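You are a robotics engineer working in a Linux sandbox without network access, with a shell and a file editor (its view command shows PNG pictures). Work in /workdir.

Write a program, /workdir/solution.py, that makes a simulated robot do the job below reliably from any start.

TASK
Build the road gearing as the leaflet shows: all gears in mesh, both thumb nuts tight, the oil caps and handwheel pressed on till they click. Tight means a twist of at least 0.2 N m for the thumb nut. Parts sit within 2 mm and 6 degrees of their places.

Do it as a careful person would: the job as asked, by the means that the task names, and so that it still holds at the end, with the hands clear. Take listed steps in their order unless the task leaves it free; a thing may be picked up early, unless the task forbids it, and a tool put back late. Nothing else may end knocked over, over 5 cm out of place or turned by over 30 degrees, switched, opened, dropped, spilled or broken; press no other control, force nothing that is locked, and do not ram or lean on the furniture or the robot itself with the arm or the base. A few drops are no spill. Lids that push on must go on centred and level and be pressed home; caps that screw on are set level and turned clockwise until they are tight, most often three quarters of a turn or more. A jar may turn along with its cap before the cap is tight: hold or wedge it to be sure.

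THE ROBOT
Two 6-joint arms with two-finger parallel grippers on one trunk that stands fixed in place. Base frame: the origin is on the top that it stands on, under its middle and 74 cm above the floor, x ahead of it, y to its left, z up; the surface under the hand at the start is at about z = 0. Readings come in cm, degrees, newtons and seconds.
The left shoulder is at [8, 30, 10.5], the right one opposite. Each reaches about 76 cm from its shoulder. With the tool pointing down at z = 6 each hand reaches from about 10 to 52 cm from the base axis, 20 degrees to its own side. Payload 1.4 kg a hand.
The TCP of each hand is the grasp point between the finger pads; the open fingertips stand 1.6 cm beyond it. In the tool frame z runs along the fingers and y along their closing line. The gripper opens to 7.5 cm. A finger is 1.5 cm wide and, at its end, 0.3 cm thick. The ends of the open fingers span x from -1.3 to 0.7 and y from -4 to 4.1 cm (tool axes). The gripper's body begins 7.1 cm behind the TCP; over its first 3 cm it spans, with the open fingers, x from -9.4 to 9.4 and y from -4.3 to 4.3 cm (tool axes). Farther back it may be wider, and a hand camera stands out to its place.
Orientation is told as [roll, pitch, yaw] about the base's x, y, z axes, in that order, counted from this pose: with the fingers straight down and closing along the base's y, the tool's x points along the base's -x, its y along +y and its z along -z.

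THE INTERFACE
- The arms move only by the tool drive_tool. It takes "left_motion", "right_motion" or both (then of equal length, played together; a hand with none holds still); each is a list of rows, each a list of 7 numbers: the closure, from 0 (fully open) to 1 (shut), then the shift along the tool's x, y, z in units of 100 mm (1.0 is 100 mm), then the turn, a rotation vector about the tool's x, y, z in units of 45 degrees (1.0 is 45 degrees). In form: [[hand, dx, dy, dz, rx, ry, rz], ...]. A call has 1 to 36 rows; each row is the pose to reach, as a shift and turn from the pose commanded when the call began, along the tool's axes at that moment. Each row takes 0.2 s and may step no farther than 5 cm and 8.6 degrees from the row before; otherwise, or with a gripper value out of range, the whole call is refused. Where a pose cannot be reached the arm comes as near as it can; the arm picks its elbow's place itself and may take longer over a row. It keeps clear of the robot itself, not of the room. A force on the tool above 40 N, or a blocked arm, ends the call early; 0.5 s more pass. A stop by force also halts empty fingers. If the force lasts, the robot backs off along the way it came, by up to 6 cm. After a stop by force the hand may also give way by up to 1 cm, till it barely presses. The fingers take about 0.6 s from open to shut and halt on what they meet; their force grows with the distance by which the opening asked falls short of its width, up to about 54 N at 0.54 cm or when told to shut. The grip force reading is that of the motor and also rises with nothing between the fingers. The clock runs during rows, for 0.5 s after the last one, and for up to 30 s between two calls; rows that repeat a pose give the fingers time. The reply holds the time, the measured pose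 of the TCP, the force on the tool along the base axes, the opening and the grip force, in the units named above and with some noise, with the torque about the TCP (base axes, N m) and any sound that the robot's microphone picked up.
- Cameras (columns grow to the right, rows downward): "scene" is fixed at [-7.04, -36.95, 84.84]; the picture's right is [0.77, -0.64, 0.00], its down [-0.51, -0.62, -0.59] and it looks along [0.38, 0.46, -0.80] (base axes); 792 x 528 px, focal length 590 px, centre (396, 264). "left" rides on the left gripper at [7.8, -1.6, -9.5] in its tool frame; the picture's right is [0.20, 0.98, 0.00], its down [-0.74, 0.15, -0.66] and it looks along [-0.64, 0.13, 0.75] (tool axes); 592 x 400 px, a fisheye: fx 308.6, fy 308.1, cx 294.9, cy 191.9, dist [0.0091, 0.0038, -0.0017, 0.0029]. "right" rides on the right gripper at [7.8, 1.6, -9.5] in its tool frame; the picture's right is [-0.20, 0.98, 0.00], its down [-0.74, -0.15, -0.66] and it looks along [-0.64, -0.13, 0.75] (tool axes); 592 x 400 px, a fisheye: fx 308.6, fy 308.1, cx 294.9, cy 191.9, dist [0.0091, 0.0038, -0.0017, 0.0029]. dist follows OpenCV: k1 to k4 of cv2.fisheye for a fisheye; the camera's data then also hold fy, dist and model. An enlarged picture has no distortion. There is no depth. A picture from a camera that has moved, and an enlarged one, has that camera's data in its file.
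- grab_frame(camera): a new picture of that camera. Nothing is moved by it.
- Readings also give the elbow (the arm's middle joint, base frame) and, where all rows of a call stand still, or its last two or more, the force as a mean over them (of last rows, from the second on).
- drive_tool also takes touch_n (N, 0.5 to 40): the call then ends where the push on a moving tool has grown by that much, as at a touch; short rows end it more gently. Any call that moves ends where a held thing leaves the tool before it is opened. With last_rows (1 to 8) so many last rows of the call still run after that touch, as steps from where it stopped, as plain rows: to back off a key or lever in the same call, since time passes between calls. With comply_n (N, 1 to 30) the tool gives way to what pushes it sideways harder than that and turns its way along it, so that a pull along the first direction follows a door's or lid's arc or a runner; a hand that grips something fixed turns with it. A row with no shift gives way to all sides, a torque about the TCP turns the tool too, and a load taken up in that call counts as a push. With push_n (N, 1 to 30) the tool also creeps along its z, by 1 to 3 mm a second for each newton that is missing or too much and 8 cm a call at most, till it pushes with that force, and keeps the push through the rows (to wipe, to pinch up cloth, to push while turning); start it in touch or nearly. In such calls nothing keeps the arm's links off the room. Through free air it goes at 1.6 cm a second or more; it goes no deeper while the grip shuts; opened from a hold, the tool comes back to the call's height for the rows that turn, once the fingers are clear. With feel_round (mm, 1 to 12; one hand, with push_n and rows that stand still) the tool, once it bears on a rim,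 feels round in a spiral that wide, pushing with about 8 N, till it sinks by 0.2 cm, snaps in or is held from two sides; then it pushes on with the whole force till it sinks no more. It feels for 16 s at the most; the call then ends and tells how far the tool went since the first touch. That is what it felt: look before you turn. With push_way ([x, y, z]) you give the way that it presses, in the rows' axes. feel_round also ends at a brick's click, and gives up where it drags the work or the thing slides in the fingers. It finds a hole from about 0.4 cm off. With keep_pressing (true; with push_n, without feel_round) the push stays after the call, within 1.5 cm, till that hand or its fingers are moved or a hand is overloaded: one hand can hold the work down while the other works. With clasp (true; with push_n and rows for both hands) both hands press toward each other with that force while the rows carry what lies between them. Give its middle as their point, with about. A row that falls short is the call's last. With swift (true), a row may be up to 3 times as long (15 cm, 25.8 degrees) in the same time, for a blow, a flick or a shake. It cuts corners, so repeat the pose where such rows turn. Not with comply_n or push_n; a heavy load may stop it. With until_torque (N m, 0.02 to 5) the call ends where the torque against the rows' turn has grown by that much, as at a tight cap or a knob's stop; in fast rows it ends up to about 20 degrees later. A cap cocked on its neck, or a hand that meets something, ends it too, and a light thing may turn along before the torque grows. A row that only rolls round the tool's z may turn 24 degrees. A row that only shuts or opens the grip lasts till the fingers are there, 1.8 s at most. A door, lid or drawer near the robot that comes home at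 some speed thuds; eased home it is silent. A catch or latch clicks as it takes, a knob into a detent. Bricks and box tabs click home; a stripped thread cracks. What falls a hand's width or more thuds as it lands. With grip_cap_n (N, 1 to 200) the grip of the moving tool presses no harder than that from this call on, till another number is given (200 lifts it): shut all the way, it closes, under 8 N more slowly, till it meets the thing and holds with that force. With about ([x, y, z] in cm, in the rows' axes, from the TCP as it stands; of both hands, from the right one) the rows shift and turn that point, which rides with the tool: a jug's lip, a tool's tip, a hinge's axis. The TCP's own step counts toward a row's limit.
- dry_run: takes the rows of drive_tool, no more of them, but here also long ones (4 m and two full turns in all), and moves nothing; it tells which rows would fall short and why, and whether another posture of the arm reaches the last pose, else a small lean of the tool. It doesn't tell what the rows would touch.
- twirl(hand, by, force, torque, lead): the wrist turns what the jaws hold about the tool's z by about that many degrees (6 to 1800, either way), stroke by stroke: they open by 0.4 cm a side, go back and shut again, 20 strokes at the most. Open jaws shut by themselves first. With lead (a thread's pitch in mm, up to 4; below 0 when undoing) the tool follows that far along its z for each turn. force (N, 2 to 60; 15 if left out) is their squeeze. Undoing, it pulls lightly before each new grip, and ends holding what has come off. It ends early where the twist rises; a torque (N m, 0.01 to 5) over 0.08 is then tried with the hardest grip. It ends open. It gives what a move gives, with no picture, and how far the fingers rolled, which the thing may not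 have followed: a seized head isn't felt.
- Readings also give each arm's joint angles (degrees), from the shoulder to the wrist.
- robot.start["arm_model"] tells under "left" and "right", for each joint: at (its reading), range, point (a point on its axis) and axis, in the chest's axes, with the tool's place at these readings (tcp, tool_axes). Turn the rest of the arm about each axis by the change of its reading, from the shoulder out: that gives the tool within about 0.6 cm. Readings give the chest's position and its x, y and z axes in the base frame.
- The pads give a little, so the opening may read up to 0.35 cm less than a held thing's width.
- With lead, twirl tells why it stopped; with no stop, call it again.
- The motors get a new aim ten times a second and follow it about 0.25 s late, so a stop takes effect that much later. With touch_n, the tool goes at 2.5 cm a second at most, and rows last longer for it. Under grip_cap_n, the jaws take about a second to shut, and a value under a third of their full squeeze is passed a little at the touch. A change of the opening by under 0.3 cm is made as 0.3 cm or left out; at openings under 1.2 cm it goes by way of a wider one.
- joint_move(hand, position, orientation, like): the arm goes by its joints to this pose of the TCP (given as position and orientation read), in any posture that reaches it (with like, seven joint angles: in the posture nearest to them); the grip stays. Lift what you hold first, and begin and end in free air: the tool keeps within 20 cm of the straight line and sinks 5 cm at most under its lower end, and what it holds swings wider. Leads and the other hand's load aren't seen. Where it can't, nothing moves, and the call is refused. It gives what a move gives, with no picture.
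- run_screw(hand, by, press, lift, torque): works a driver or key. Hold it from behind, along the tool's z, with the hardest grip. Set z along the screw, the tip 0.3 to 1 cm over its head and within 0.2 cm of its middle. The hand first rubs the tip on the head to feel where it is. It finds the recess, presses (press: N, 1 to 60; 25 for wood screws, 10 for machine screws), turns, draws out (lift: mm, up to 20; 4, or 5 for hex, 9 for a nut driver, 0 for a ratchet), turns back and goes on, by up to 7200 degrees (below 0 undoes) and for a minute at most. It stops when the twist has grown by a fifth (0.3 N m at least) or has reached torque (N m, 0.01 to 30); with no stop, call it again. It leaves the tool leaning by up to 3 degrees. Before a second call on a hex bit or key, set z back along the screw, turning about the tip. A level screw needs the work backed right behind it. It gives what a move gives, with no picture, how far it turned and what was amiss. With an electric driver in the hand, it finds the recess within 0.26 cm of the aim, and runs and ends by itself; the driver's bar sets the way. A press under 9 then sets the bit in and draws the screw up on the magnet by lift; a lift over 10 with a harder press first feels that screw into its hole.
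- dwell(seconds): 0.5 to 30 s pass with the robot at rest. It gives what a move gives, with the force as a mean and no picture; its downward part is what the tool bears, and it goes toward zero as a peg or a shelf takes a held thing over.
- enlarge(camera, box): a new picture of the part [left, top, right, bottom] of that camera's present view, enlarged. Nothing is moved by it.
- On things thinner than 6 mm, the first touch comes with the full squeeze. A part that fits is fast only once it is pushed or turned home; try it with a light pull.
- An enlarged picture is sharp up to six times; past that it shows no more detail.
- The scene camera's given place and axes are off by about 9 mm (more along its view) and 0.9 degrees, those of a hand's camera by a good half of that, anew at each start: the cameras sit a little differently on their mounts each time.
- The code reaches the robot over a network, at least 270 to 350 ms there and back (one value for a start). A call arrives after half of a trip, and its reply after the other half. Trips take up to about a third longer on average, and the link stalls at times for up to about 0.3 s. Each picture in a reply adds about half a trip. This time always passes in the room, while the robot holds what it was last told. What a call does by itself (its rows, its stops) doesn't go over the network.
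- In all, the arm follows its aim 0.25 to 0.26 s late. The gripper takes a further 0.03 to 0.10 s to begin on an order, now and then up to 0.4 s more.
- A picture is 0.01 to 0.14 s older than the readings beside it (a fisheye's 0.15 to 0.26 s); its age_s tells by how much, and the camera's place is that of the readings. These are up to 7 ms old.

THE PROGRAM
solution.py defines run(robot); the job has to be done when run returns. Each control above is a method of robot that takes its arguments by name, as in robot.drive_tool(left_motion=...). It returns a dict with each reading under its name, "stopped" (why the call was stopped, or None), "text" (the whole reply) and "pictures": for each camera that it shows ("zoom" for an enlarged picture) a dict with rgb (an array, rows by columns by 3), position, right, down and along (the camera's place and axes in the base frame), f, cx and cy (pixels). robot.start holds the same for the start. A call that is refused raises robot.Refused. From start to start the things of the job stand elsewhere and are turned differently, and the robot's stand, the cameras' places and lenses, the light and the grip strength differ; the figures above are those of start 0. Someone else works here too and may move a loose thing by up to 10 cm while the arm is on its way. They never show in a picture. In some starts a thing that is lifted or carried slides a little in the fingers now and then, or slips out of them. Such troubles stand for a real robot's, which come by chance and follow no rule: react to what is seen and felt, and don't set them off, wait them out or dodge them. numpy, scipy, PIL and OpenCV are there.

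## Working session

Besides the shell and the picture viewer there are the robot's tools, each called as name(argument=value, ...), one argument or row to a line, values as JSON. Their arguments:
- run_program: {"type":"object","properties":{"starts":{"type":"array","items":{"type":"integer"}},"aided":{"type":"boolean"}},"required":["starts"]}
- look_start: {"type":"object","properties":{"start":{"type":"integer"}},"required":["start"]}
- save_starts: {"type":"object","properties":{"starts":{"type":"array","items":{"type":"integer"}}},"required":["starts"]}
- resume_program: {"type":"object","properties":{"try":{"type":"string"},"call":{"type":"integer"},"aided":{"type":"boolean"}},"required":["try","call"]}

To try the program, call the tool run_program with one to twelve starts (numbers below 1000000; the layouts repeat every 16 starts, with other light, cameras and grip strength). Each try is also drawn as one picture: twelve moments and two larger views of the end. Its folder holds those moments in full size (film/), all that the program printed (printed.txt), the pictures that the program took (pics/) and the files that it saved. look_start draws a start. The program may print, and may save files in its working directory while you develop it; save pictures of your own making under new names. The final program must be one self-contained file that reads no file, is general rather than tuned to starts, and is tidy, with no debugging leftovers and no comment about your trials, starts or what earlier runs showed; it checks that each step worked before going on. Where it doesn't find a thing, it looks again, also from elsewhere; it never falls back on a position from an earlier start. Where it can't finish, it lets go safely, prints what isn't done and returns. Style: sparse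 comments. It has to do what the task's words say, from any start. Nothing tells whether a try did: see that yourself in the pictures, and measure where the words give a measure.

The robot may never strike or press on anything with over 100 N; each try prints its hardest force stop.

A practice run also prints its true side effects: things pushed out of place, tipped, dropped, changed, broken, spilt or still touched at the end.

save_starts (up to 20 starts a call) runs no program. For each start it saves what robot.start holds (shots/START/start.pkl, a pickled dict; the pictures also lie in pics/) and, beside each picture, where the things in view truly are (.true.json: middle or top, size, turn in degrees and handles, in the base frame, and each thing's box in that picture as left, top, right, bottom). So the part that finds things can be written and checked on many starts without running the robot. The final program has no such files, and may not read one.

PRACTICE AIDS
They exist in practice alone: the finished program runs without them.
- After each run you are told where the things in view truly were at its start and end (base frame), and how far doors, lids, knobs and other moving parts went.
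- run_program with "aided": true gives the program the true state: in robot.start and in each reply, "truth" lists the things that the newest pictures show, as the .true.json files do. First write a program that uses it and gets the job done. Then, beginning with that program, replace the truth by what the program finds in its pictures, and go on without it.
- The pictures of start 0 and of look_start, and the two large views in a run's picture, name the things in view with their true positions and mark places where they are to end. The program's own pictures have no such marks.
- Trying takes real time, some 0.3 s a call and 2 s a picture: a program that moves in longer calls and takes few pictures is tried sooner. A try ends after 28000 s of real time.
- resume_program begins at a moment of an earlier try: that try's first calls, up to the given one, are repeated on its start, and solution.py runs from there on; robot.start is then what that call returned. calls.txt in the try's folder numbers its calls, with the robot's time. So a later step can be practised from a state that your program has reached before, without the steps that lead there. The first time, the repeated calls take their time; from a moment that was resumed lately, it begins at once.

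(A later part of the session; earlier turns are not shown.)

```bash
cd /workdir; for s in 1 11 14; do echo "== $s"; grep -E "^(DROP|EXAMINE|TROUBLE|RESCUE|RELAY|END|WATCH|FAILED)" runs/025_start$s/log.txt | cut -c1-150 | head -42; done
```

```text
== 1
DROP stub axle row 2 share 0.23 at [7.79, -23.07, 13.04]
TROUBLE the stub axle slipped out of the fingers  ['advance:2506', 'insert:2532', 'go:1775', 'travel:959', 'follow:950', 'play:945', 'drive:2862']
EXAMINE stub axle [0.81, -16.9, 0.61] found 1.16 [0.75, -16.64, 0.6] tilt 90.0 True
RESCUE 0.15 pillar opening 2.8 width 1.6
RELAY pillar -7.15 right cost 3.0 from [3.01, -21.9, 4.6] to [-13.0, -1.0, 0.0] slant [0.0, 0.0] t 318.5
RESCUE 0.15 stub axle opening 7.0 width 6.5
RELAY stub axle -7.15 left cost 5.88 from [0.75, -16.64, 0.6] to [-1.25, 32.0, 0.6] slant [6.41, 1.42] t 363.6
TROUBLE the stub axle is not where it was  ['advance:2503', 'fetch:2893', 'fetch:2291', 'recheck:2004']
EXAMINE stub axle [1.05, -16.77, 0.64] found 1.09 [0.82, -16.65, 0.6] tilt 90.0 True
RESCUE 0.15 stub axle opening 7.0 width 6.5
RELAY stub axle -7.15 left cost 6.12 from [0.82, -16.65, 0.6] to [13.44, 25.8, 0.6] slant [5.87, 0.9] t 397.3
DROP pillar row 4 share 0.78 at [-12.89, -1.38, 5.99]
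TROUBLE the pillar slipped out of the fingers  ['advance:2503', 'fetch:2893', 'fetch:2318', 'lift:979', 'trace:968', 'follow:950', 'play:945', 'drive:
EXAMINE pillar [-12.92, -1.33, 0.45] found 1.36 [-13.11, -1.16, 2.6] tilt 0.0 True
DROP thumb nut row 5 share 0.47 at [7.4, 7.73, 11.55]
TROUBLE the thumb nut slipped out of the fingers  ['advance:2506', 'insert:2532', 'go:1775', 'travel:959', 'follow:950', 'play:945', 'drive:2862']
RELAY thumb nut 12.46 right cost 3.34 from [13.81, -36.94, 0.71] to [-13.0, 5.0, 0.0] slant [0.1, 0.0] t 996.4
EXAMINE thumb nut [9.52, 5.11, 0.72] found 1.26 [9.79, 5.05, 0.97] tilt 27.83 False
DROP handwheel row 3 share 0.22 at [14.63, -15.56, 8.05]
TROUBLE the handwheel slipped out of the fingers  ['advance:2506', 'insert:2532', 'go:1775', 'travel:959', 'follow:950', 'play:945', 'drive:2862']
TROUBLE zero-size array to reduction operation maximum which has no identity Traceback (most recent call last):
DROP oil cap row 10 share 0.55 at [1.02, -7.54, 14.73]
TROUBLE the oil cap slipped out of the fingers  ['advance:2506', 'insert:2532', 'go:1775', 'travel:959', 'follow:950', 'play:945', 'drive:2862']
RELAY oil cap 3.04 right cost 7.95 from [5.1, -38.24, 0.85] to [-10.19, -5.08, 0.85] slant [0.06, 0.0] t 1806.0
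RESCUE 0.0 oil cap opening 2.4 width 1.7
RELAY oil cap -2.05 right cost 1.52 from [24.68, -30.28, 0.84] to [-13.19, -8.08, 0.85] slant [8.0, 9.44] t 1922.7
EXAMINE oil cap [17.78, -15.11, 0.87] found 0.95 [17.79, -15.09, 0.85] tilt 90.0 True
RELAY oil cap -7.15 right cost 10.58 from [17.79, -15.09, 0.85] to [-13.19, -11.08, 0.85] slant [0.0, 0.0] t 2075.2
END ALL DONE t 2210.1 calls 1040
== 11
RESCUE 0.0 pinion shaft opening 2.4 width 1.8
RELAY pinion shaft 8.14 right cost 5.09 from [-18.95, -9.2, 1.4] to [16.31, -3.07, 2.24] slant [22.28, 12.19] t 140.9
DROP stub axle row 31 share 0.84 at [3.93, -2.82, 9.67]
TROUBLE the stub axle slipped out of the fingers  ['advance:2506', 'insert:2532', 'go:1775', 'travel:959', 'follow:950', 'play:945', 'drive:2862']
DROP short spacer row 11 share 1.0 at [-0.11, -2.25, 10.67]
TROUBLE the short spacer slipped out of the fingers  ['advance:2506', 'insert:2532', 'go:1775', 'travel:959', 'follow:950', 'play:945', 'drive:2862']
EXAMINE short spacer [6.93, -1.62, 1.03] found 1.26 [6.84, -1.69, 1.0] tilt 90.0 True
RESCUE 0.0 bearing bridge opening 3.6 width 2.4
RELAY bearing bridge -2.05 left cost 5.24 from [9.02, -2.49, 1.27] to [8.0, 26.0, 0.0] slant [9.54, 6.0] t 526.9
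RELAY short spacer -2.05 left cost 6.5 from [6.84, -1.69, 1.0] to [-10.03, 2.17, 0.34] slant [24.0, 46.0] t 572.6
TROUBLE the fingers missed the short spacer  ['advance:2503', 'fetch:2893', 'fetch:2311']
EXAMINE short spacer [6.84, -1.65, 1.01] found 1.4 [6.88, -1.67, 1.0] tilt 90.0 True
RELAY short spacer -2.05 left cost 6.43 from [6.88, -1.67, 1.0] to [-12.91, 8.15, 0.34] slant [24.0, 46.0] t 610.0
EXAMINE short spacer [-13.13, 7.96, 0.81] found 1.61 [-12.97, 8.13, 0.5] tilt 0.0 True
DROP tall spacer row 3 share 0.56 at [15.52, 7.98, 4.09]
TROUBLE the tall spacer slipped out of the fingers  ['advance:2503', 'fetch:2893', 'fetch:2318', 'lift:979', 'trace:968', 'follow:950', 'play:945', 'd
EXAMINE tall spacer [15.65, 7.95, 1.51] found 1.58 [15.48, 7.93, 1.01] tilt 0.21 True
DROP pillar row 4 share 0.74 at [3.0, -22.15, 7.78]
TROUBLE the pillar slipped out of the fingers  ['advance:2503', 'fetch:2893', 'fetch:2318', 'lift:979', 'trace:968', 'follow:950', 'play:945', 'drive:
EXAMINE pillar [3.06, -22.23, 3.47] found 1.31 [3.01, -22.15, 4.6] tilt 0.24 True
RELAY bearing bridge 0.0 left cost 7.52 from [7.47, 25.84, 0.54] to [-1.0, 35.0, 0.0] slant [1.62, 0.0] t 1086.8
DROP thumb nut row 17 share 0.89 at [-0.07, 12.54, 12.94]
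TROUBLE the thumb nut slipped out of the fingers  ['advance:2506', 'insert:2532', 'go:1775', 'travel:959', 'follow:950', 'play:945', 'drive:2862']
EXAMINE thumb nut [-11.37, 9.97, 0.66] found 1.59 [-11.35, 9.54, 0.72] tilt 180.0 True
RESCUE 0.0 thumb nut opening 3.4 width 2.72
RELAY thumb nut -12.66 left cost 65.33 from [-11.35, 9.54, 0.72] to [-3.66, 23.62, 1.56] slant [40.99, 39.0] t 1562.3
EXAMINE thumb nut [-4.04, 22.98, 1.43] found 1.29 [-2.67, 24.95, 0.72] tilt 0.0 True
DROP oil cap row 14 share 0.78 at [-0.2, 1.95, 17.05]
TROUBLE the oil cap slipped out of the fingers  ['advance:2506', 'insert:2532', 'go:1775', 'travel:959', 'follow:950', 'play:945', 'drive:2862']
RELAY oil cap 3.04 right cost 13.44 from [22.3, -23.14, 0.86] to [-13.19, 0.08, 0.85] slant [5.85, 6.0] t 2024.0
RELAY oil cap -2.05 right cost 13.59 from [-11.88, -32.34, 0.86] to [16.81, 3.08, 0.85] slant [35.73, 36.0] t 2148.4
EXAMINE oil cap [-0.62, 3.22, 11.01] found 0.74 [0.03, 3.02, 9.82] tilt 0.18 False
END ALL DONE t 2383.9 calls 1147
== 14
RESCUE 0.0 pinion shaft opening 2.4 width 1.8
RELAY pinion shaft 8.14 right cost 0.9 from [-13.71, -2.57, 1.42] to [-18.25, -8.64, 2.24] slant [20.41, 19.76] t 253.2
TROUBLE there is no clear way for the right arm  ['advance:2506', 'insert:2532', 'go:1774']
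TROUBLE there is no clear way for the right arm  ['put_away:2419', 'set_down:2406', 'go:1774']
TROUBLE the right arm was stopped: stopped in row 2 (right hand): the arm was blocked (forearm on something outside); the commanded pose is now the me
TROUBLE the right arm was stopped: stopped in row 2 (right hand): the arm was blocked; the commanded pose is now the measured one  ['put_away:2419', '
DROP stub axle row 5 share 0.88 at [8.98, -21.6, 7.04]
TROUBLE the stub axle slipped out of the fingers  ['advance:2503', 'fetch:2893', 'fetch:2318', 'lift:979', 'trace:968', 'follow:950', 'play:945', 'dri
EXAMINE stub axle [8.83, -21.68, 2.56] found 0.93 [8.93, -21.61, 3.65] tilt 0.11 True
TROUBLE the stub axle is not where it was  ['advance:2503', 'fetch:2893', 'fetch:2291', 'recheck:2004']
EXAMINE stub axle [8.93, -21.61, 2.56] nothing 0.95
EXAMINE stub axle [10.47, -25.53, 2.21] nothing 0.89
EXAMINE stub axle [0.0, -10.0, 3.17] nothing 0.24
EXAMINE stub axle [0.0, 0.0, 3.17] nothing 0.57
EXAMINE stub axle [-11.27, -41.71, 0.55] nothing 0.56
EXAMINE stub axle [0.0, 10.0, 4.97] nothing 0.25
EXAMINE stub axle [32.6, -32.78, 0.5] nothing -0.17
EXAMINE stub axle [-16.37, -35.81, 0.49] nothing 0.21
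EXAMINE stub axle [-21.15, -14.99, 0.49] nothing 0.35
TROUBLE the stub axle is not to be found  ['advance:2491']
EXAMINE stub axle [7.88, 52.56, 0.55] nothing 0.26
EXAMINE stub axle [-23.84, -9.84, 0.49] nothing 0.04
EXAMINE stub axle [-17.98, -39.64, 0.55] found 0.66 [-16.69, -36.14, 0.6] tilt 90.0 True
TROUBLE there is no way to take the stub axle  ['advance:2501']
EXAMINE stub axle [-16.69, -36.14, 0.45] nothing 0.55
EXAMINE stub axle [-23.72, -43.78, 0.58] nothing 0.25
EXAMINE stub axle [10.47, -25.53, 2.21] found 0.96 [8.93, -21.61, 3.65] tilt 0.11 True
TROUBLE the stub axle is not where it was  ['advance:2503', 'fetch:2893', 'fetch:2291', 'recheck:2004']
EXAMINE stub axle [8.93, -21.61, 2.56] nothing 0.94
EXAMINE stub axle [10.47, -25.53, 2.21] nothing 0.95
EXAMINE stub axle [0.0, -10.0, 3.17] nothing 0.2
EXAMINE stub axle [0.0, 0.0, 3.17] nothing 0.4
EXAMINE stub axle [0.0, 10.0, 4.97] nothing 0.3
EXAMINE stub axle [7.88, 52.56, 0.55] nothing 0.24
EXAMINE stub axle [-16.37, -35.81, 0.49] nothing 0.63
EXAMINE stub axle [-21.02, -14.99, 0.49] nothing 0.42
EXAMINE stub axle [-23.35, -9.72, 0.49] nothing 0.12
TROUBLE the stub axle is not where it was  ['advance:2496', 'inspect:2024', 'recheck:2004']
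EXAMINE stub axle [32.64, 27.2, 0.45] nothing 0.42
EXAMINE stub axle [27.15, 23.85, 0.49] nothing 0.36
EXAMINE stub axle [-11.02, -42.71, 0.55] nothing 0.14
EXAMINE stub axle [-23.49, 13.07, 0.5] nothing -0.11
```

```bash
cd /workdir; wc -l src/*.py
```

```text
   126 src/10_math.py
    43 src/20_kin.py
    96 src/25_solid.py
   204 src/30_view.py
    52 src/40_bed.py
   227 src/45_parts.py
   270 src/50_arm.py
   194 src/55_plan.py
    76 src/57_chart.py
   295 src/58_bench.py
   168 src/59_stray.py
   670 src/60_hands.py
   353 src/70_job.py
    48 src/base0.py
    62 src/cam.py
    56 src/kin0.py
  2940 total
```

```bash
cd /workdir; grep -E "^(DROP|EXAMINE|TROUBLE|RESCUE|RELAY|END)" runs/025_start15/log.txt | cut -c1-170 | head -70; grep -n -A14 "Traceback" runs/025_start1/log.txt | cut -c1-150 | head -40
```

```text
RELAY pinion shaft 8.14 right cost 11.04 from [4.86, -19.39, 2.74] to [-17.0, -3.54, 2.24] slant [0.84, 41.7] t 261.1
TROUBLE the pinion shaft is not where it was  ['advance:2503', 'fetch:2893', 'fetch:2291', 'recheck:2004']
EXAMINE pinion shaft [4.86, -19.39, 2.56] nothing 0.94
EXAMINE pinion shaft [25.83, 21.1, 3.23] nothing 0.13
EXAMINE pinion shaft [0.0, -10.0, 3.17] nothing 0.0
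EXAMINE pinion shaft [0.0, 0.0, 3.17] nothing 0.03
EXAMINE pinion shaft [0.0, 10.0, 3.17] nothing 0.04
RELAY pinion shaft 8.14 right cost 10.23 from [4.91, -19.49, 2.75] to [-13.69, 8.93, 2.24] slant [0.82, 41.7] t 445.8
TROUBLE the pinion shaft slipped out of the fingers  ['advance:2506', 'insert:2532', 'go:1775', 'travel:959', 'follow:950', 'play:945', 'drive:2863', 'drive:929']
EXAMINE pinion shaft [-9.27, 5.63, 0.45] nothing -0.04
EXAMINE pinion shaft [-19.88, 4.19, 0.49] nothing 0.12
EXAMINE pinion shaft [18.59, 16.56, 0.49] nothing -0.08
EXAMINE pinion shaft [-12.94, 26.5, 0.44] nothing 0.15
EXAMINE pinion shaft [-19.1, 7.66, 1.4] found 1.14 [-19.12, 7.58, 1.4] tilt 101.0 True
RESCUE 0.0 pinion shaft opening 2.4 width 1.8
RELAY pinion shaft 8.14 left cost 2.71 from [-19.12, 7.58, 1.4] to [-13.69, 8.93, 2.24] slant [22.53, 16.32] t 676.6
DROP pinion shaft row 19 share 0.82 at [-1.37, 7.99, 11.62]
TROUBLE the pinion shaft slipped out of the fingers  ['advance:2506', 'insert:2532', 'go:1775', 'travel:959', 'follow:950', 'play:945', 'drive:2862']
EXAMINE pinion shaft [-0.09, 8.16, 4.07] nothing -0.03
EXAMINE pinion shaft [-12.36, -8.0, 0.74] nothing 0.07
EXAMINE pinion shaft [27.07, 21.47, 4.93] nothing 0.12
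EXAMINE pinion shaft [0.0, 0.0, 3.17] nothing -0.04
EXAMINE pinion shaft [0.0, -10.0, 3.17] nothing 0.01
EXAMINE pinion shaft [-13.19, 26.62, 0.44] nothing 0.15
EXAMINE pinion shaft [-18.0, 13.12, 1.41] found 1.16 [-18.1, 12.9, 1.4] tilt 101.0 True
RESCUE 0.0 pinion shaft opening 2.4 width 1.8
RELAY pinion shaft 8.14 right cost 5.27 from [-18.1, 12.9, 1.4] to [-13.69, -1.93, 2.24] slant [32.8, 25.28] t 976.8
TROUBLE the pinion shaft slipped out of the fingers  ['advance:2508', 'set_down:2406', 'go:1775', 'travel:959', 'follow:950', 'play:945', 'drive:2863', 'drive:929']
EXAMINE pinion shaft [-10.52, 6.99, 1.47] found 1.26 [-10.44, 6.91, 1.4] tilt 101.0 True
DROP stub axle row 9 share 0.57 at [5.87, -10.65, 10.66]
TROUBLE the stub axle slipped out of the fingers  ['advance:2506', 'insert:2532', 'go:1775', 'travel:959', 'follow:950', 'play:945', 'drive:2862']
EXAMINE stub axle [11.52, -12.7, 0.7] found 1.42 [11.62, -12.77, 0.6] tilt 90.0 True
RELAY stub axle -7.15 right cost 12.89 from [11.62, -12.77, 0.6] to [-14.62, -0.81, 0.6] slant [0.0, 0.0] t 1252.9
RELAY stub axle -7.15 left cost 6.18 from [-12.86, 1.97, 0.59] to [-13.0, 14.0, 0.0] slant [30.05, 60.0] t 1294.9
TROUBLE the short spacer is not where it was  ['advance:2503', 'fetch:2893', 'fetch:2291', 'recheck:2004']
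TROUBLE the tall spacer is not where it was  ['advance:2503', 'fetch:2893', 'fetch:2291', 'recheck:2004']
EXAMINE tall spacer [18.2, 3.15, 0.45] found 1.17 [21.63, 8.18, 1.0] tilt 0.0 True
TROUBLE the pillar slipped out of the fingers  ['advance:2503', 'fetch:2893', 'fetch:2318', 'lift:979', 'trace:968', 'follow:950', 'play:945', 'drive:2863', 'drive:929']
DROP pillar row 9 share 0.65 at [4.5, 4.31, 13.96]
TROUBLE the pillar slipped out of the fingers  ['advance:2506', 'insert:2532', 'go:1775', 'travel:959', 'follow:950', 'play:945', 'drive:2862']
EXAMINE pillar [18.43, -3.8, 0.73] found 1.48 [18.43, -3.73, 0.8] tilt 90.0 True
TROUBLE the pillar is not to be found  ['advance:2491']
RELAY pillar 12.46 right cost 8.38 from [18.43, -3.73, 0.8] to [-8.01, 0.33, 0.8] slant [6.0, 6.0] t 1760.1
TROUBLE the pillar does not go on  ['advance:2506', 'insert:2547']
EXAMINE pillar [3.4, 6.73, 3.17] nothing 0.08
EXAMINE pillar [-16.88, 23.07, 0.5] nothing 0.44
EXAMINE pillar [33.23, 28.24, 0.5] nothing 0.11
EXAMINE pillar [0.0, 10.0, 4.97] nothing 0.46
EXAMINE pillar [0.0, 0.0, 7.09] nothing 0.16
EXAMINE pillar [0.0, -10.0, 7.09] nothing 0.1
EXAMINE pillar [-13.06, 26.74, 0.44] nothing 0.46
EXAMINE pillar [5.34, -35.44, 0.44] nothing 0.48
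EXAMINE pillar [-17.24, -6.01, 0.59] nothing 0.28
RELAY bearing bridge 0.0 left cost 8.1 from [8.04, 2.25, 1.11] to [-10.0, 17.0, 0.0] slant [9.55, 6.0] t 2563.0
RELAY bearing bridge 0.0 right cost 6.28 from [-10.18, 16.84, 0.6] to [10.98, 0.35, 1.2] slant [8.88, 0.0] t 2607.8
DROP thumb nut row 5 share 0.35 at [-13.73, -10.54, 8.66]
TROUBLE the thumb nut slipped out of the fingers  ['advance:2506', 'insert:2532', 'go:1775', 'travel:959', 'follow:950', 'play:945', 'drive:2862']
EXAMINE thumb nut [-13.78, -7.85, 0.7] found 1.53 [-13.63, -7.7, 0.72] tilt 180.0 True
RESCUE 0.0 thumb nut opening 3.4 width 2.72
RELAY thumb nut -12.66 right cost 70.36 from [-13.63, -7.7, 0.72] to [-21.38, 13.67, 2.63] slant [35.52, 42.0] t 3088.0
EXAMINE thumb nut [-21.97, 13.98, 2.48] found 1.4 [-19.63, 12.77, 0.72] tilt 0.0 True
DROP handwheel row 12 share 0.59 at [9.2, -3.53, 11.11]
TROUBLE the handwheel slipped out of the fingers  ['advance:2506', 'insert:2532', 'go:1775', 'travel:959', 'follow:950', 'play:945', 'drive:2862']
EXAMINE handwheel [6.85, -8.18, 1.81] found 1.24 [6.74, -8.08, 1.3] tilt 31.42 False
TROUBLE the handwheel is not in its place  ['press:2732', 'confirm:2604']
EXAMINE handwheel [0.0, 8.14, 10.7] nothing 0.27
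EXAMINE handwheel [23.11, 5.15, 0.49] found 0.96 [25.39, 5.3, 1.94] tilt 56.02 False
TROUBLE the handwheel is not in its place  ['press:2732', 'confirm:2604']
EXAMINE handwheel [9.47, 3.61, 0.95] found 1.45 [9.64, 3.79, 0.92] tilt 0.0 True
TROUBLE the handwheel is not where it was  ['advance:2503', 'fetch:2893', 'fetch:2291', 'recheck:2004']
665:TROUBLE zero-size array to reduction operation maximum which has no identity Traceback (most recent call last):
666-  File "solution.py", line 2463, in complete
667-    self.advance(seat)
668-    ~~~~~~~~~~~~^^^^^^
669-  File "solution.py", line 2489, in advance
670-    self.search(kind)
671-    ~~~~~~~~~~~^^^^^^
672-  File "solution.py", line 1923, in search
673-    if self.examine(kind, spot, [p for p in fresh if norm(p.centre - spot) < 4]):
674-       ~~~~~~~~~~~~^^^^^^^^^^^^^^^^^^^^^^^^^^^^^^^^^^^^^^^^^^^^^^^^^^^^^^^^^^^^^
675-  File "solution.py", line 1948, in examine
676-    self.sight(arm)
677-    ~~~~~~~~~~^^^^^
678-  File "solution.py", line 1975, in sight
679-    fit = refine(view, bridge.T, view.T, doubt, outline_of(BRIDGE, view, self.blocker(view, bridge)), [4, 3, 2, 1.5], noise=0.7)
```

```bash
cd /workdir; cat src/58_bench.py
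```

```text
# ---------------------------------------------------------------- what lies on the bench

BED_MARKS = Solid([drum(1.19, 2.6, 3.6, 0, y) for y in BUSH_Y] + [drum(0.4, 2.6, STUD_TOP, 0, y) for y in STUD_Y]
                  + [drum(0.6, 2.6, 3.0, x, y) for x, y, _ in BOLTS])
BED = Solid([slab([0, 0, 0.95], [5.4, 15.8, 0.95]), slab([0, 0, 1.3], [*PLATE[:2], 1.3])]) + BED_MARKS
TABLE = Solid([slab([0, 0, -10], [200, 200, 10])])
REST = Solid([slab([0, 0, 0.15], [0.75, 10, 0.15])] + [slab([0, y, 0.6], [2, 0.7, 0.6]) for y in (-10.2, 10.2)])
LEAN = pose(spin(EY, 35 * DEG))
LEAFLET = (Solid([slab([0.5, 0, 15], [0.5, 21, 15])]).at(LEAN)
           + Solid([slab([x, 0, (x - 1.5) * 0.7], [1.5, 21, (x - 1.5) * 0.7]) for x in np.arange(4.5, 18, 3)]))


def sheet_at(z, half):
    return Solid([slab([0, 0, z], [*half[:2], 0])])


def find_bed(view, middle, half, turns):
    """The bed's pose, roughly, where a view puts it."""
    chart = Chart(view, [*middle[:2], PLATE[2]], half, 0.5)
    area, T = chart.scan([(sheet_at(PLATE[2], PLATE), 2 * ramp(redness(chart.rgb), 0.2, 0.1) - 1)], turns)
    return T if area > 40 else None


def lies(kind, T):
    return kind is BRIDGE or abs(T[2, 2]) < 0.9


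def upside_down(kind, T):
    return T[2, 2] < -0.5 and not kind.two_ended


def is_long(kind, T):
    """Whether a lying part is long enough to rest on other things with one end."""
    return kind.extent > 3 and lies(kind, T)


def long_axes(kind, T):
    """Level axes with x along a lying part."""
    return spin(EZ, heading(T[:3, 1 if kind is BRIDGE else 2])) if lies(kind, T) else np.eye(3)


def reversed_pose(kind, T):
    return turned(T, apply(T, kind.middle), EZ, np.pi)


def touch_down(kind, T, way, solid):
    """Slides a part along a rising way, and tips a long one, to the lowest pose in which it rests on the solid."""
    steps, solid, best = np.arange(-3, 4, 0.05)[:, None] * way / way[2], solid.widened(-0.35), (np.inf, T)
    for drop in np.arange(-1.0, 1.01, 0.2) if is_long(kind, T) else [0.0]:
        S = turned(T, apply(T, kind.middle), long_axes(kind, T)[:, 1], drop / kind.extent)
        clear = solid.distance(apply(S, kind.skin) + steps[:, None], 0.5).min(1) > -0.02
        if clear.any():
            best = min(best, (steps[clear.argmax(), 2] + 0.1 * abs(drop), shifted(S, steps[clear.argmax()])), key=lambda b: b[0])
    return best[1]


def tipped(kind, tilt):
    """Poses round the origin in which a part touches the table with its axis at that tilt, in degrees."""
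    T = pose(spin(EY, tilt * DEG)) @ pose(p=-kind.middle)
    T = shifted(T, -apply(T, kind.skin)[:, 2].min() * EZ)
    return yaws(10 if kind.height > 4 else 20, 180 if kind.two_ended and tilt == 90 else 360) @ T


@functools.cache
def postures(kind):
    """Sets of poses, round the origin, in which a part is commonly found."""
    if kind is BRIDGE:
        return [yaws(3) @ pose(p=[0, -kind.middle[1], 0.6])]
    tilts = (101.7, 70) if kind is PINION else () if kind in (DOUBLE, FINAL, WHEEL, NUT) else (90,)
    return [np.eye(4)[None]] + [tipped(kind, tilt) for tilt in tilts]


class Bench:
    """What is known of the table: the furniture, the parts, and where it was seen to be bare."""

    def __init__(self, robot):
        self.robot, self.arms = robot, [Arm(robot, 'left'), Arm(robot, 'right')]
        self.parts, self.furniture, self.marks = [], BED, BED_MARKS
        self.decks = [(PLATE[2], sheet_at(PLATE[2], PLATE))]
        self.scene = self.block = self.rest = self.cells = self.bare = self.charted = None
        self.fence, self.refuted = Solid([]), []
        self.last_seen, self.homes, self.combed = {}, {}, {}

    def things(self, *without):
        carried = [a.load for a in self.arms]
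        return sum((p.kind.solid.at(p.T) for p in self.parts if p not in without and p not in carried), Solid([]))

    def ground(self, *without):
        return TABLE + self.furniture + self.things(*without)

    def solid(self, *without):
        return self.ground(*without) + self.fence

    def robot_solid(self):
        return sum((arm_solid(a) + stand_solid(a) for a in self.arms), Solid([]))

    def blocker(self, view, part=None):
        """The function that tells which world points would hide a part from a view."""
        solid, arm = self.ground(part), view.arm
        if arm is None:
            return lambda X: solid.distance(X, 0.05) < -0.05
        tool = view.T @ inv(arm.mount())
        if arm.load not in (None, part):
            solid += arm.load.kind.solid.at(tool @ arm.hold)
        return lambda X: (solid.distance(X, 0.05) < -0.05) | in_fingers(apply(inv(tool), X), arm.gap, 0.05)

    def missing(self):
        """The kinds of which too few are known. One of two look-alikes stands in for the other."""
        spare = {kind: sum(p.kind is kind for p in self.parts) - n for kind, n in KIT.items()}
        return [kind for kind, n in spare.items() if n < 0 and n + max(spare.get(RIVAL.get(kind), 0), 0) < 0]

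    def was_refuted(self, kind, T):
        return any(p.kind is kind and lies(kind, p.T) == lies(kind, T) and norm(p.centre - apply(T, kind.middle)) < 1.5 for p in self.refuted)

    def in_range(self, P):
        x, y, _ = np.moveaxis(apply(inv(self.arms[0].station), P), -1, 0)
        return (x > -1) & (x < 62) & (np.abs(y) < 53)

    def scene_view(self, X=None, margin=0.0):
        """The scene camera's picture, or an enlarged one of the points X."""
        if X is None:
            view = View(self.robot.grab_frame(camera='scene')['pictures']['scene'])
        else:
            uv, size = self.scene.project(X), np.array([self.scene.w, self.scene.h])
            pad = margin * self.scene.scale(np.mean(X, 0))
            box = [*np.clip(uv.min(0) - pad, 0, size - 30), *np.clip(uv.max(0) + pad, 30, size)]
            view = View(self.robot.enlarge(camera='scene', box=[int(b) for b in box])['pictures']['zoom'])
        if self.scene is not None:
            view.T = self.scene.T
            view.hidden = view.cover(self.robot_solid(), 0.8 * view.scale(0 * EZ))
        return view

    def find_station(self):
        """Finds the bed, and by it where the robot and the scene camera stand in the world. False if too little of it shows."""
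        self.scene = self.scene_view()
        self.scene.T, self.scene.hidden[:] = self.scene.read, 0
        rough = find_bed(self.scene, [30, 0], 45, yaws(5))
        if rough is None:
            return False
        view, fits = self.scene_view(apply(rough, grid([-6, 6], [-17, 17], [PLATE[2]]))), []
        view.hidden[:] = 0
        for turn in yaws(180, 360):
            view.T = inv(rough @ turn) @ self.scene.read
            J = np.stack([untwist(inv(view.T) @ twist(1e-4 * d) @ view.T) / 1e-4 for d in np.diag([1, 1, 0, 0, 0, 3 * DEG])], 1)
            fits.append(sight_bed(view, np.diag([1, 1, 1.5, DEG, DEG, DEG]) ** 2 + J @ J.T, [30, 20, 16, 12, 9, 7, 4, 2.5, 2], rough=16))
        fit = max(fits, key=lambda f: f.count)
        log('station', [f.support for f in fits])
        # Taken the wrong way round, the bed matches all but its bushes.
        if fit.support < 0.74:
            return False
        self.scene.T = fit.T
        bed = self.scene.read @ inv(self.scene.T)
        for arm in self.arms:
            arm.station = inv(pose(spin(EZ, heading(bed[:3, 0])), bed[:3, 3] * [1, 1, 0]))
        return True

    def chart(self, view, middle=(0, 0, 0), half=64, step=0.25):
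        """A chart of what a view shows beside the known things."""
        chart = Chart(view, middle, half, step)
        covered = chart.stamp(self.furniture, 0.35)
        chart.seen &= ~chart.stamp(self.things() + self.marks, 0.25) & self.in_range(chart.P)
        chart.sort_colours(~covered)
        chart.open = chart.seen & ~covered
        chart.shows['red'] *= ~chart.stamp(BED, 0.6)
        chart.shows['yellow'] *= np.where(covered, chart.shows['gold'], 1)
        return chart

    def find_leaflet(self):
        view, ahead = self.scene_view(), heading(self.arms[0].station[:3, 0]) / DEG
        chart = self.chart(view, apply(self.arms[0].station, [45, 0, 0]), 45, 0.4)
        paper = chart.shows['grey'] - chart.shows['bare']
        area, T = chart.scan([(Solid([slab([0, 0, 1], [0, 21, 1])]).at(LEAN), paper), (Solid([slab([-0.8, 0, 0], [0.8, 21, 0])]), -paper)],
                             yaws(2, ahead + 31, ahead - 30))
        if area > 45:
            self.furniture, self.marks = self.furniture + LEAFLET.at(T), self.marks + LEAFLET.at(T)

    def find_block(self, view, enlarged):
        """Finds the block with the axles and pillars, if most of it shows."""
        chart = self.chart(view, 2 * EZ, 64, 0.4)
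        area, T = chart.scan([(sheet_at(2, BLOCK.half), (chart.shows['wood'] - 0.5 * chart.shows['bare']) * chart.open)], yaws(4))
        if area < 40:
            return
        close = enlarged(apply(T, grid([-12.5, 12.5], [-6, 6], [0, 7])), 2.5)
        if close is None:
            return
        fit = max((locate(close, BLOCK, T @ turn, [2, 2, 0, 0, 0, 0.08], [1.5, 1.5, 0.01, 0.001, 0.001, 0.1], self.blocker(close), effort=1500)
                   for turn in yaws(180, 360)), key=lambda f: f.score)
        shown = close.shows(close.project(apply(fit.T, grid(np.linspace(-12, 12, 13), np.linspace(-6, 6, 7), [2])))).mean()
        log('block', area, fit.T[:2, 3], heading(fit.T[:3, 0]) / DEG, fit.score, 'shown', shown)
        note('block', close, None, fit)
        if fit.score > 0.3 or AXLE not in self.last_seen:
            self.last_seen[AXLE] = T[:3, 3]
        if shown > 0.75 and fit.score > 0.3:
            self.block = fit.T
            self.furniture, self.marks = self.furniture + BLOCK.solid.at(fit.T), self.marks + BLOCK.marks.at(fit.T)
            self.decks.append((2.0, sheet_at(2, BLOCK.half).at(fit.T)))
            self.parts += [Part(kind, pose(p=p)) for kind, feet in ((AXLE, BLOCK.axles), (PILLAR, BLOCK.pillars)) for p in apply(fit.T, feet)]

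    def find_rest(self, view, enlarged):
        """Finds the bridge and, near it, the wooden rest on which it comes."""
        self.find_parts(view, enlarged, [BRIDGE])
        for bridge in (p for p in self.parts if p.kind is BRIDGE):
            chart = self.chart(enlarged(bridge.centre[None], 22) or view, bridge.centre * [1, 1, 0], 22, 0.15)
            area, T = chart.scan([(REST, (chart.shows['wood'] - chart.shows['bare']) * chart.open)], yaws(3))
            self.rest = T if area > 12 else pose(long_axes(BRIDGE, bridge.T) @ spin(EZ, np.pi / 2), bridge.centre * [1, 1, 0])
            self.furniture += REST.at(self.rest)
            bridge.T = touch_down(BRIDGE, bridge.T, view.T[:3, 3] - bridge.centre, self.ground(bridge))
            log('rest', area, T[:2, 3], heading(T[:3, 0]) / DEG)

    def explore(self, view, enlarged):
        """Identifies what a view shows beside the known things, at first only the block; enlarged(points, margin) gives closer pictures."""
        kinds = () if self.block is None else KIT
        if self.block is None:
            self.find_block(view, enlarged)
        elif self.rest is None:
            self.find_rest(view, enlarged)
        self.find_parts(view, enlarged, kinds)

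    def find_parts(self, view, enlarged, kinds):
        chart = self.chart(view)
        self.cells, bare = chart.P, swell(chart.open & (chart.shows['bare'] > 0.3), 1) & chart.open
        self.bare = bare if self.bare is None else self.bare | bare
        self.charted = chart
        for X in sorted(chart.blobs({c for kind in kinds for c in kind.colours}), key=lambda X: norm(X.mean(0)))[:25]:
            if not set(kinds) & set(self.missing()):
                break
            middle = (X.min(0) + X.max(0)) / 2
            half = max(norm(X - middle).max() + 3, 7)
            close = enlarged(middle[None], half)
            for _ in range(0 if close is None else 4):
                part = self.identify(close, X, middle, half, kinds)
                if part is None:
                    break
                self.parts.append(part)

    def landing(self, eye, X):
        """Where the line of sight through X comes down on something."""
        P = np.linspace(eye, X, 200)
        return P[(self.ground().distance(P) < 0.6).argmax()]

    def identify(self, view, X, middle, half, kinds):
        """The part that best explains what is still unknown near the table points X, or None."""
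        chart = self.chart(view, middle, half, 0.1)
        blob = np.zeros((chart.n, chart.n), bool)
        blob[tuple(np.clip((X - chart.P[0, 0])[:, 1::-1] / chart.step + 0.5, 0, chart.n - 1).astype(int).T)] = True
        blob, eye = swell(blob, 8) & chart.seen, view.T[:3, 3]
        odd = blob & (sum(chart.shows[c] for c in ('red', 'green', 'yellow', 'grey')) > 0.5)
        level = next((z for z, top in self.decks if (chart.stamp(top) & odd).sum() > 0.85 * odd.sum()), 0.0)
        kinds = [k for k in kinds if k not in (AXLE, PILLAR) or k in self.missing()]
        matches = {k: np.max([chart.shows[c] for c in k.colours], 0) * blob for k in kinds}
        plain, guesses = chart.shows['bare'] * chart.open, []

        def likeness(kind, T):
            """How well the part's outline at T holds its colours in and keeps them out."""
            inner, whole = chart.stamp(kind.matt.at(T)), chart.stamp(kind.solid.at(T), 0.1)
            if not inner.any() or view.shows(view.project(chart.P[inner])).mean() < 0.8:
                return 0.0
            lit = matches[kind] * (1 - chart.shows['yellow'] + chart.shows['gold']).clip(0, 1)
            return float(((matches[kind] - plain)[inner].sum() - 1.5 * lit[swell(whole, 5) & ~whole].sum()) / inner.sum())
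        for kind in (k for k in kinds if matches[k].sum() * chart.step ** 2 > 0.7):
            for turns in postures(kind):
                area, T = chart.scan([(kind.matt, matches[kind] - plain)], turns)
                guesses.append((likeness(kind, T) + 0.1 * np.log(max(area, 0.1)), shifted(T, (eye - T[:3, 3]) * level / eye[2]), kind))
        guesses = sorted((g for g in guesses if g[0] > 0.3 and (view.arm or not self.was_refuted(g[2], g[1]))), key=lambda g: -g[0])[:6]
        best, merit = None, 0.55
        for weight, T, kind in (g for g in guesses if g[0] > guesses[0][0] - 0.4):
            fit = self.fit_loose(view, kind, T, (0.4, 0.1), self.blocker(view), True)
            worth = fit.score + 0.5 * likeness(kind, fit.T) - 0.12 * (kind is not PINION and lies(kind, T) != (kind in (CAP, BRIDGE)))
            log('    guess', kind.name, 'lies' if lies(kind, T) else '', weight, fit.score, worth)
            note('guess', view, kind, fit)
            if fit.score > 0.28 and worth > merit and self.things().distance(apply(fit.T, kind.middle)) > 0:
                best, merit = Part(kind, fit.T), worth
        if best and (is_long(best.kind, best.T) or self.furniture.distance(apply(best.T, best.kind.skin)).min() < -0.6):
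            best.T = touch_down(best.kind, best.T, eye - best.centre, self.ground())
        log('  found', best and best.kind.name, best.centre if best else middle, merit)
        note('identify', chart, best, guesses)
        return best

    def fit_loose(self, view, kind, T, reach, blocked, unsure=False):
        """Fits a loose part within reach (level, plumb) of T; if its posture is unsure, also reversed and leaning."""
        level, plumb = reach
        starts, span, doubt = [T], [level, level, 0, 0, 0, 0], [level, level, plumb, 0.01, 0.01, 0.001]
        axes, centre = long_axes(kind, T), apply(T, kind.middle)
        if kind is BRIDGE:
            span[5], doubt[2:] = 0.05, [0.5, 0.25, 0.04, 0.1]
            starts += [turned(T, centre, axes[:, 0], roll) for roll in (-0.4, 0.4) if unsure]
        elif lies(kind, T):
            span[5], doubt[5] = 0.2, 0.2
            if is_long(kind, T):
                span[4], doubt[2], doubt[4] = 0.2 * unsure, 0.3, 0.15
        if unsure and lies(kind, T) and not kind.two_ended:
            starts += [reversed_pose(kind, S) for S in starts]
        return max((locate(view, kind, S, span, doubt, blocked, axes) for S in starts), key=lambda f: f.score)
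```

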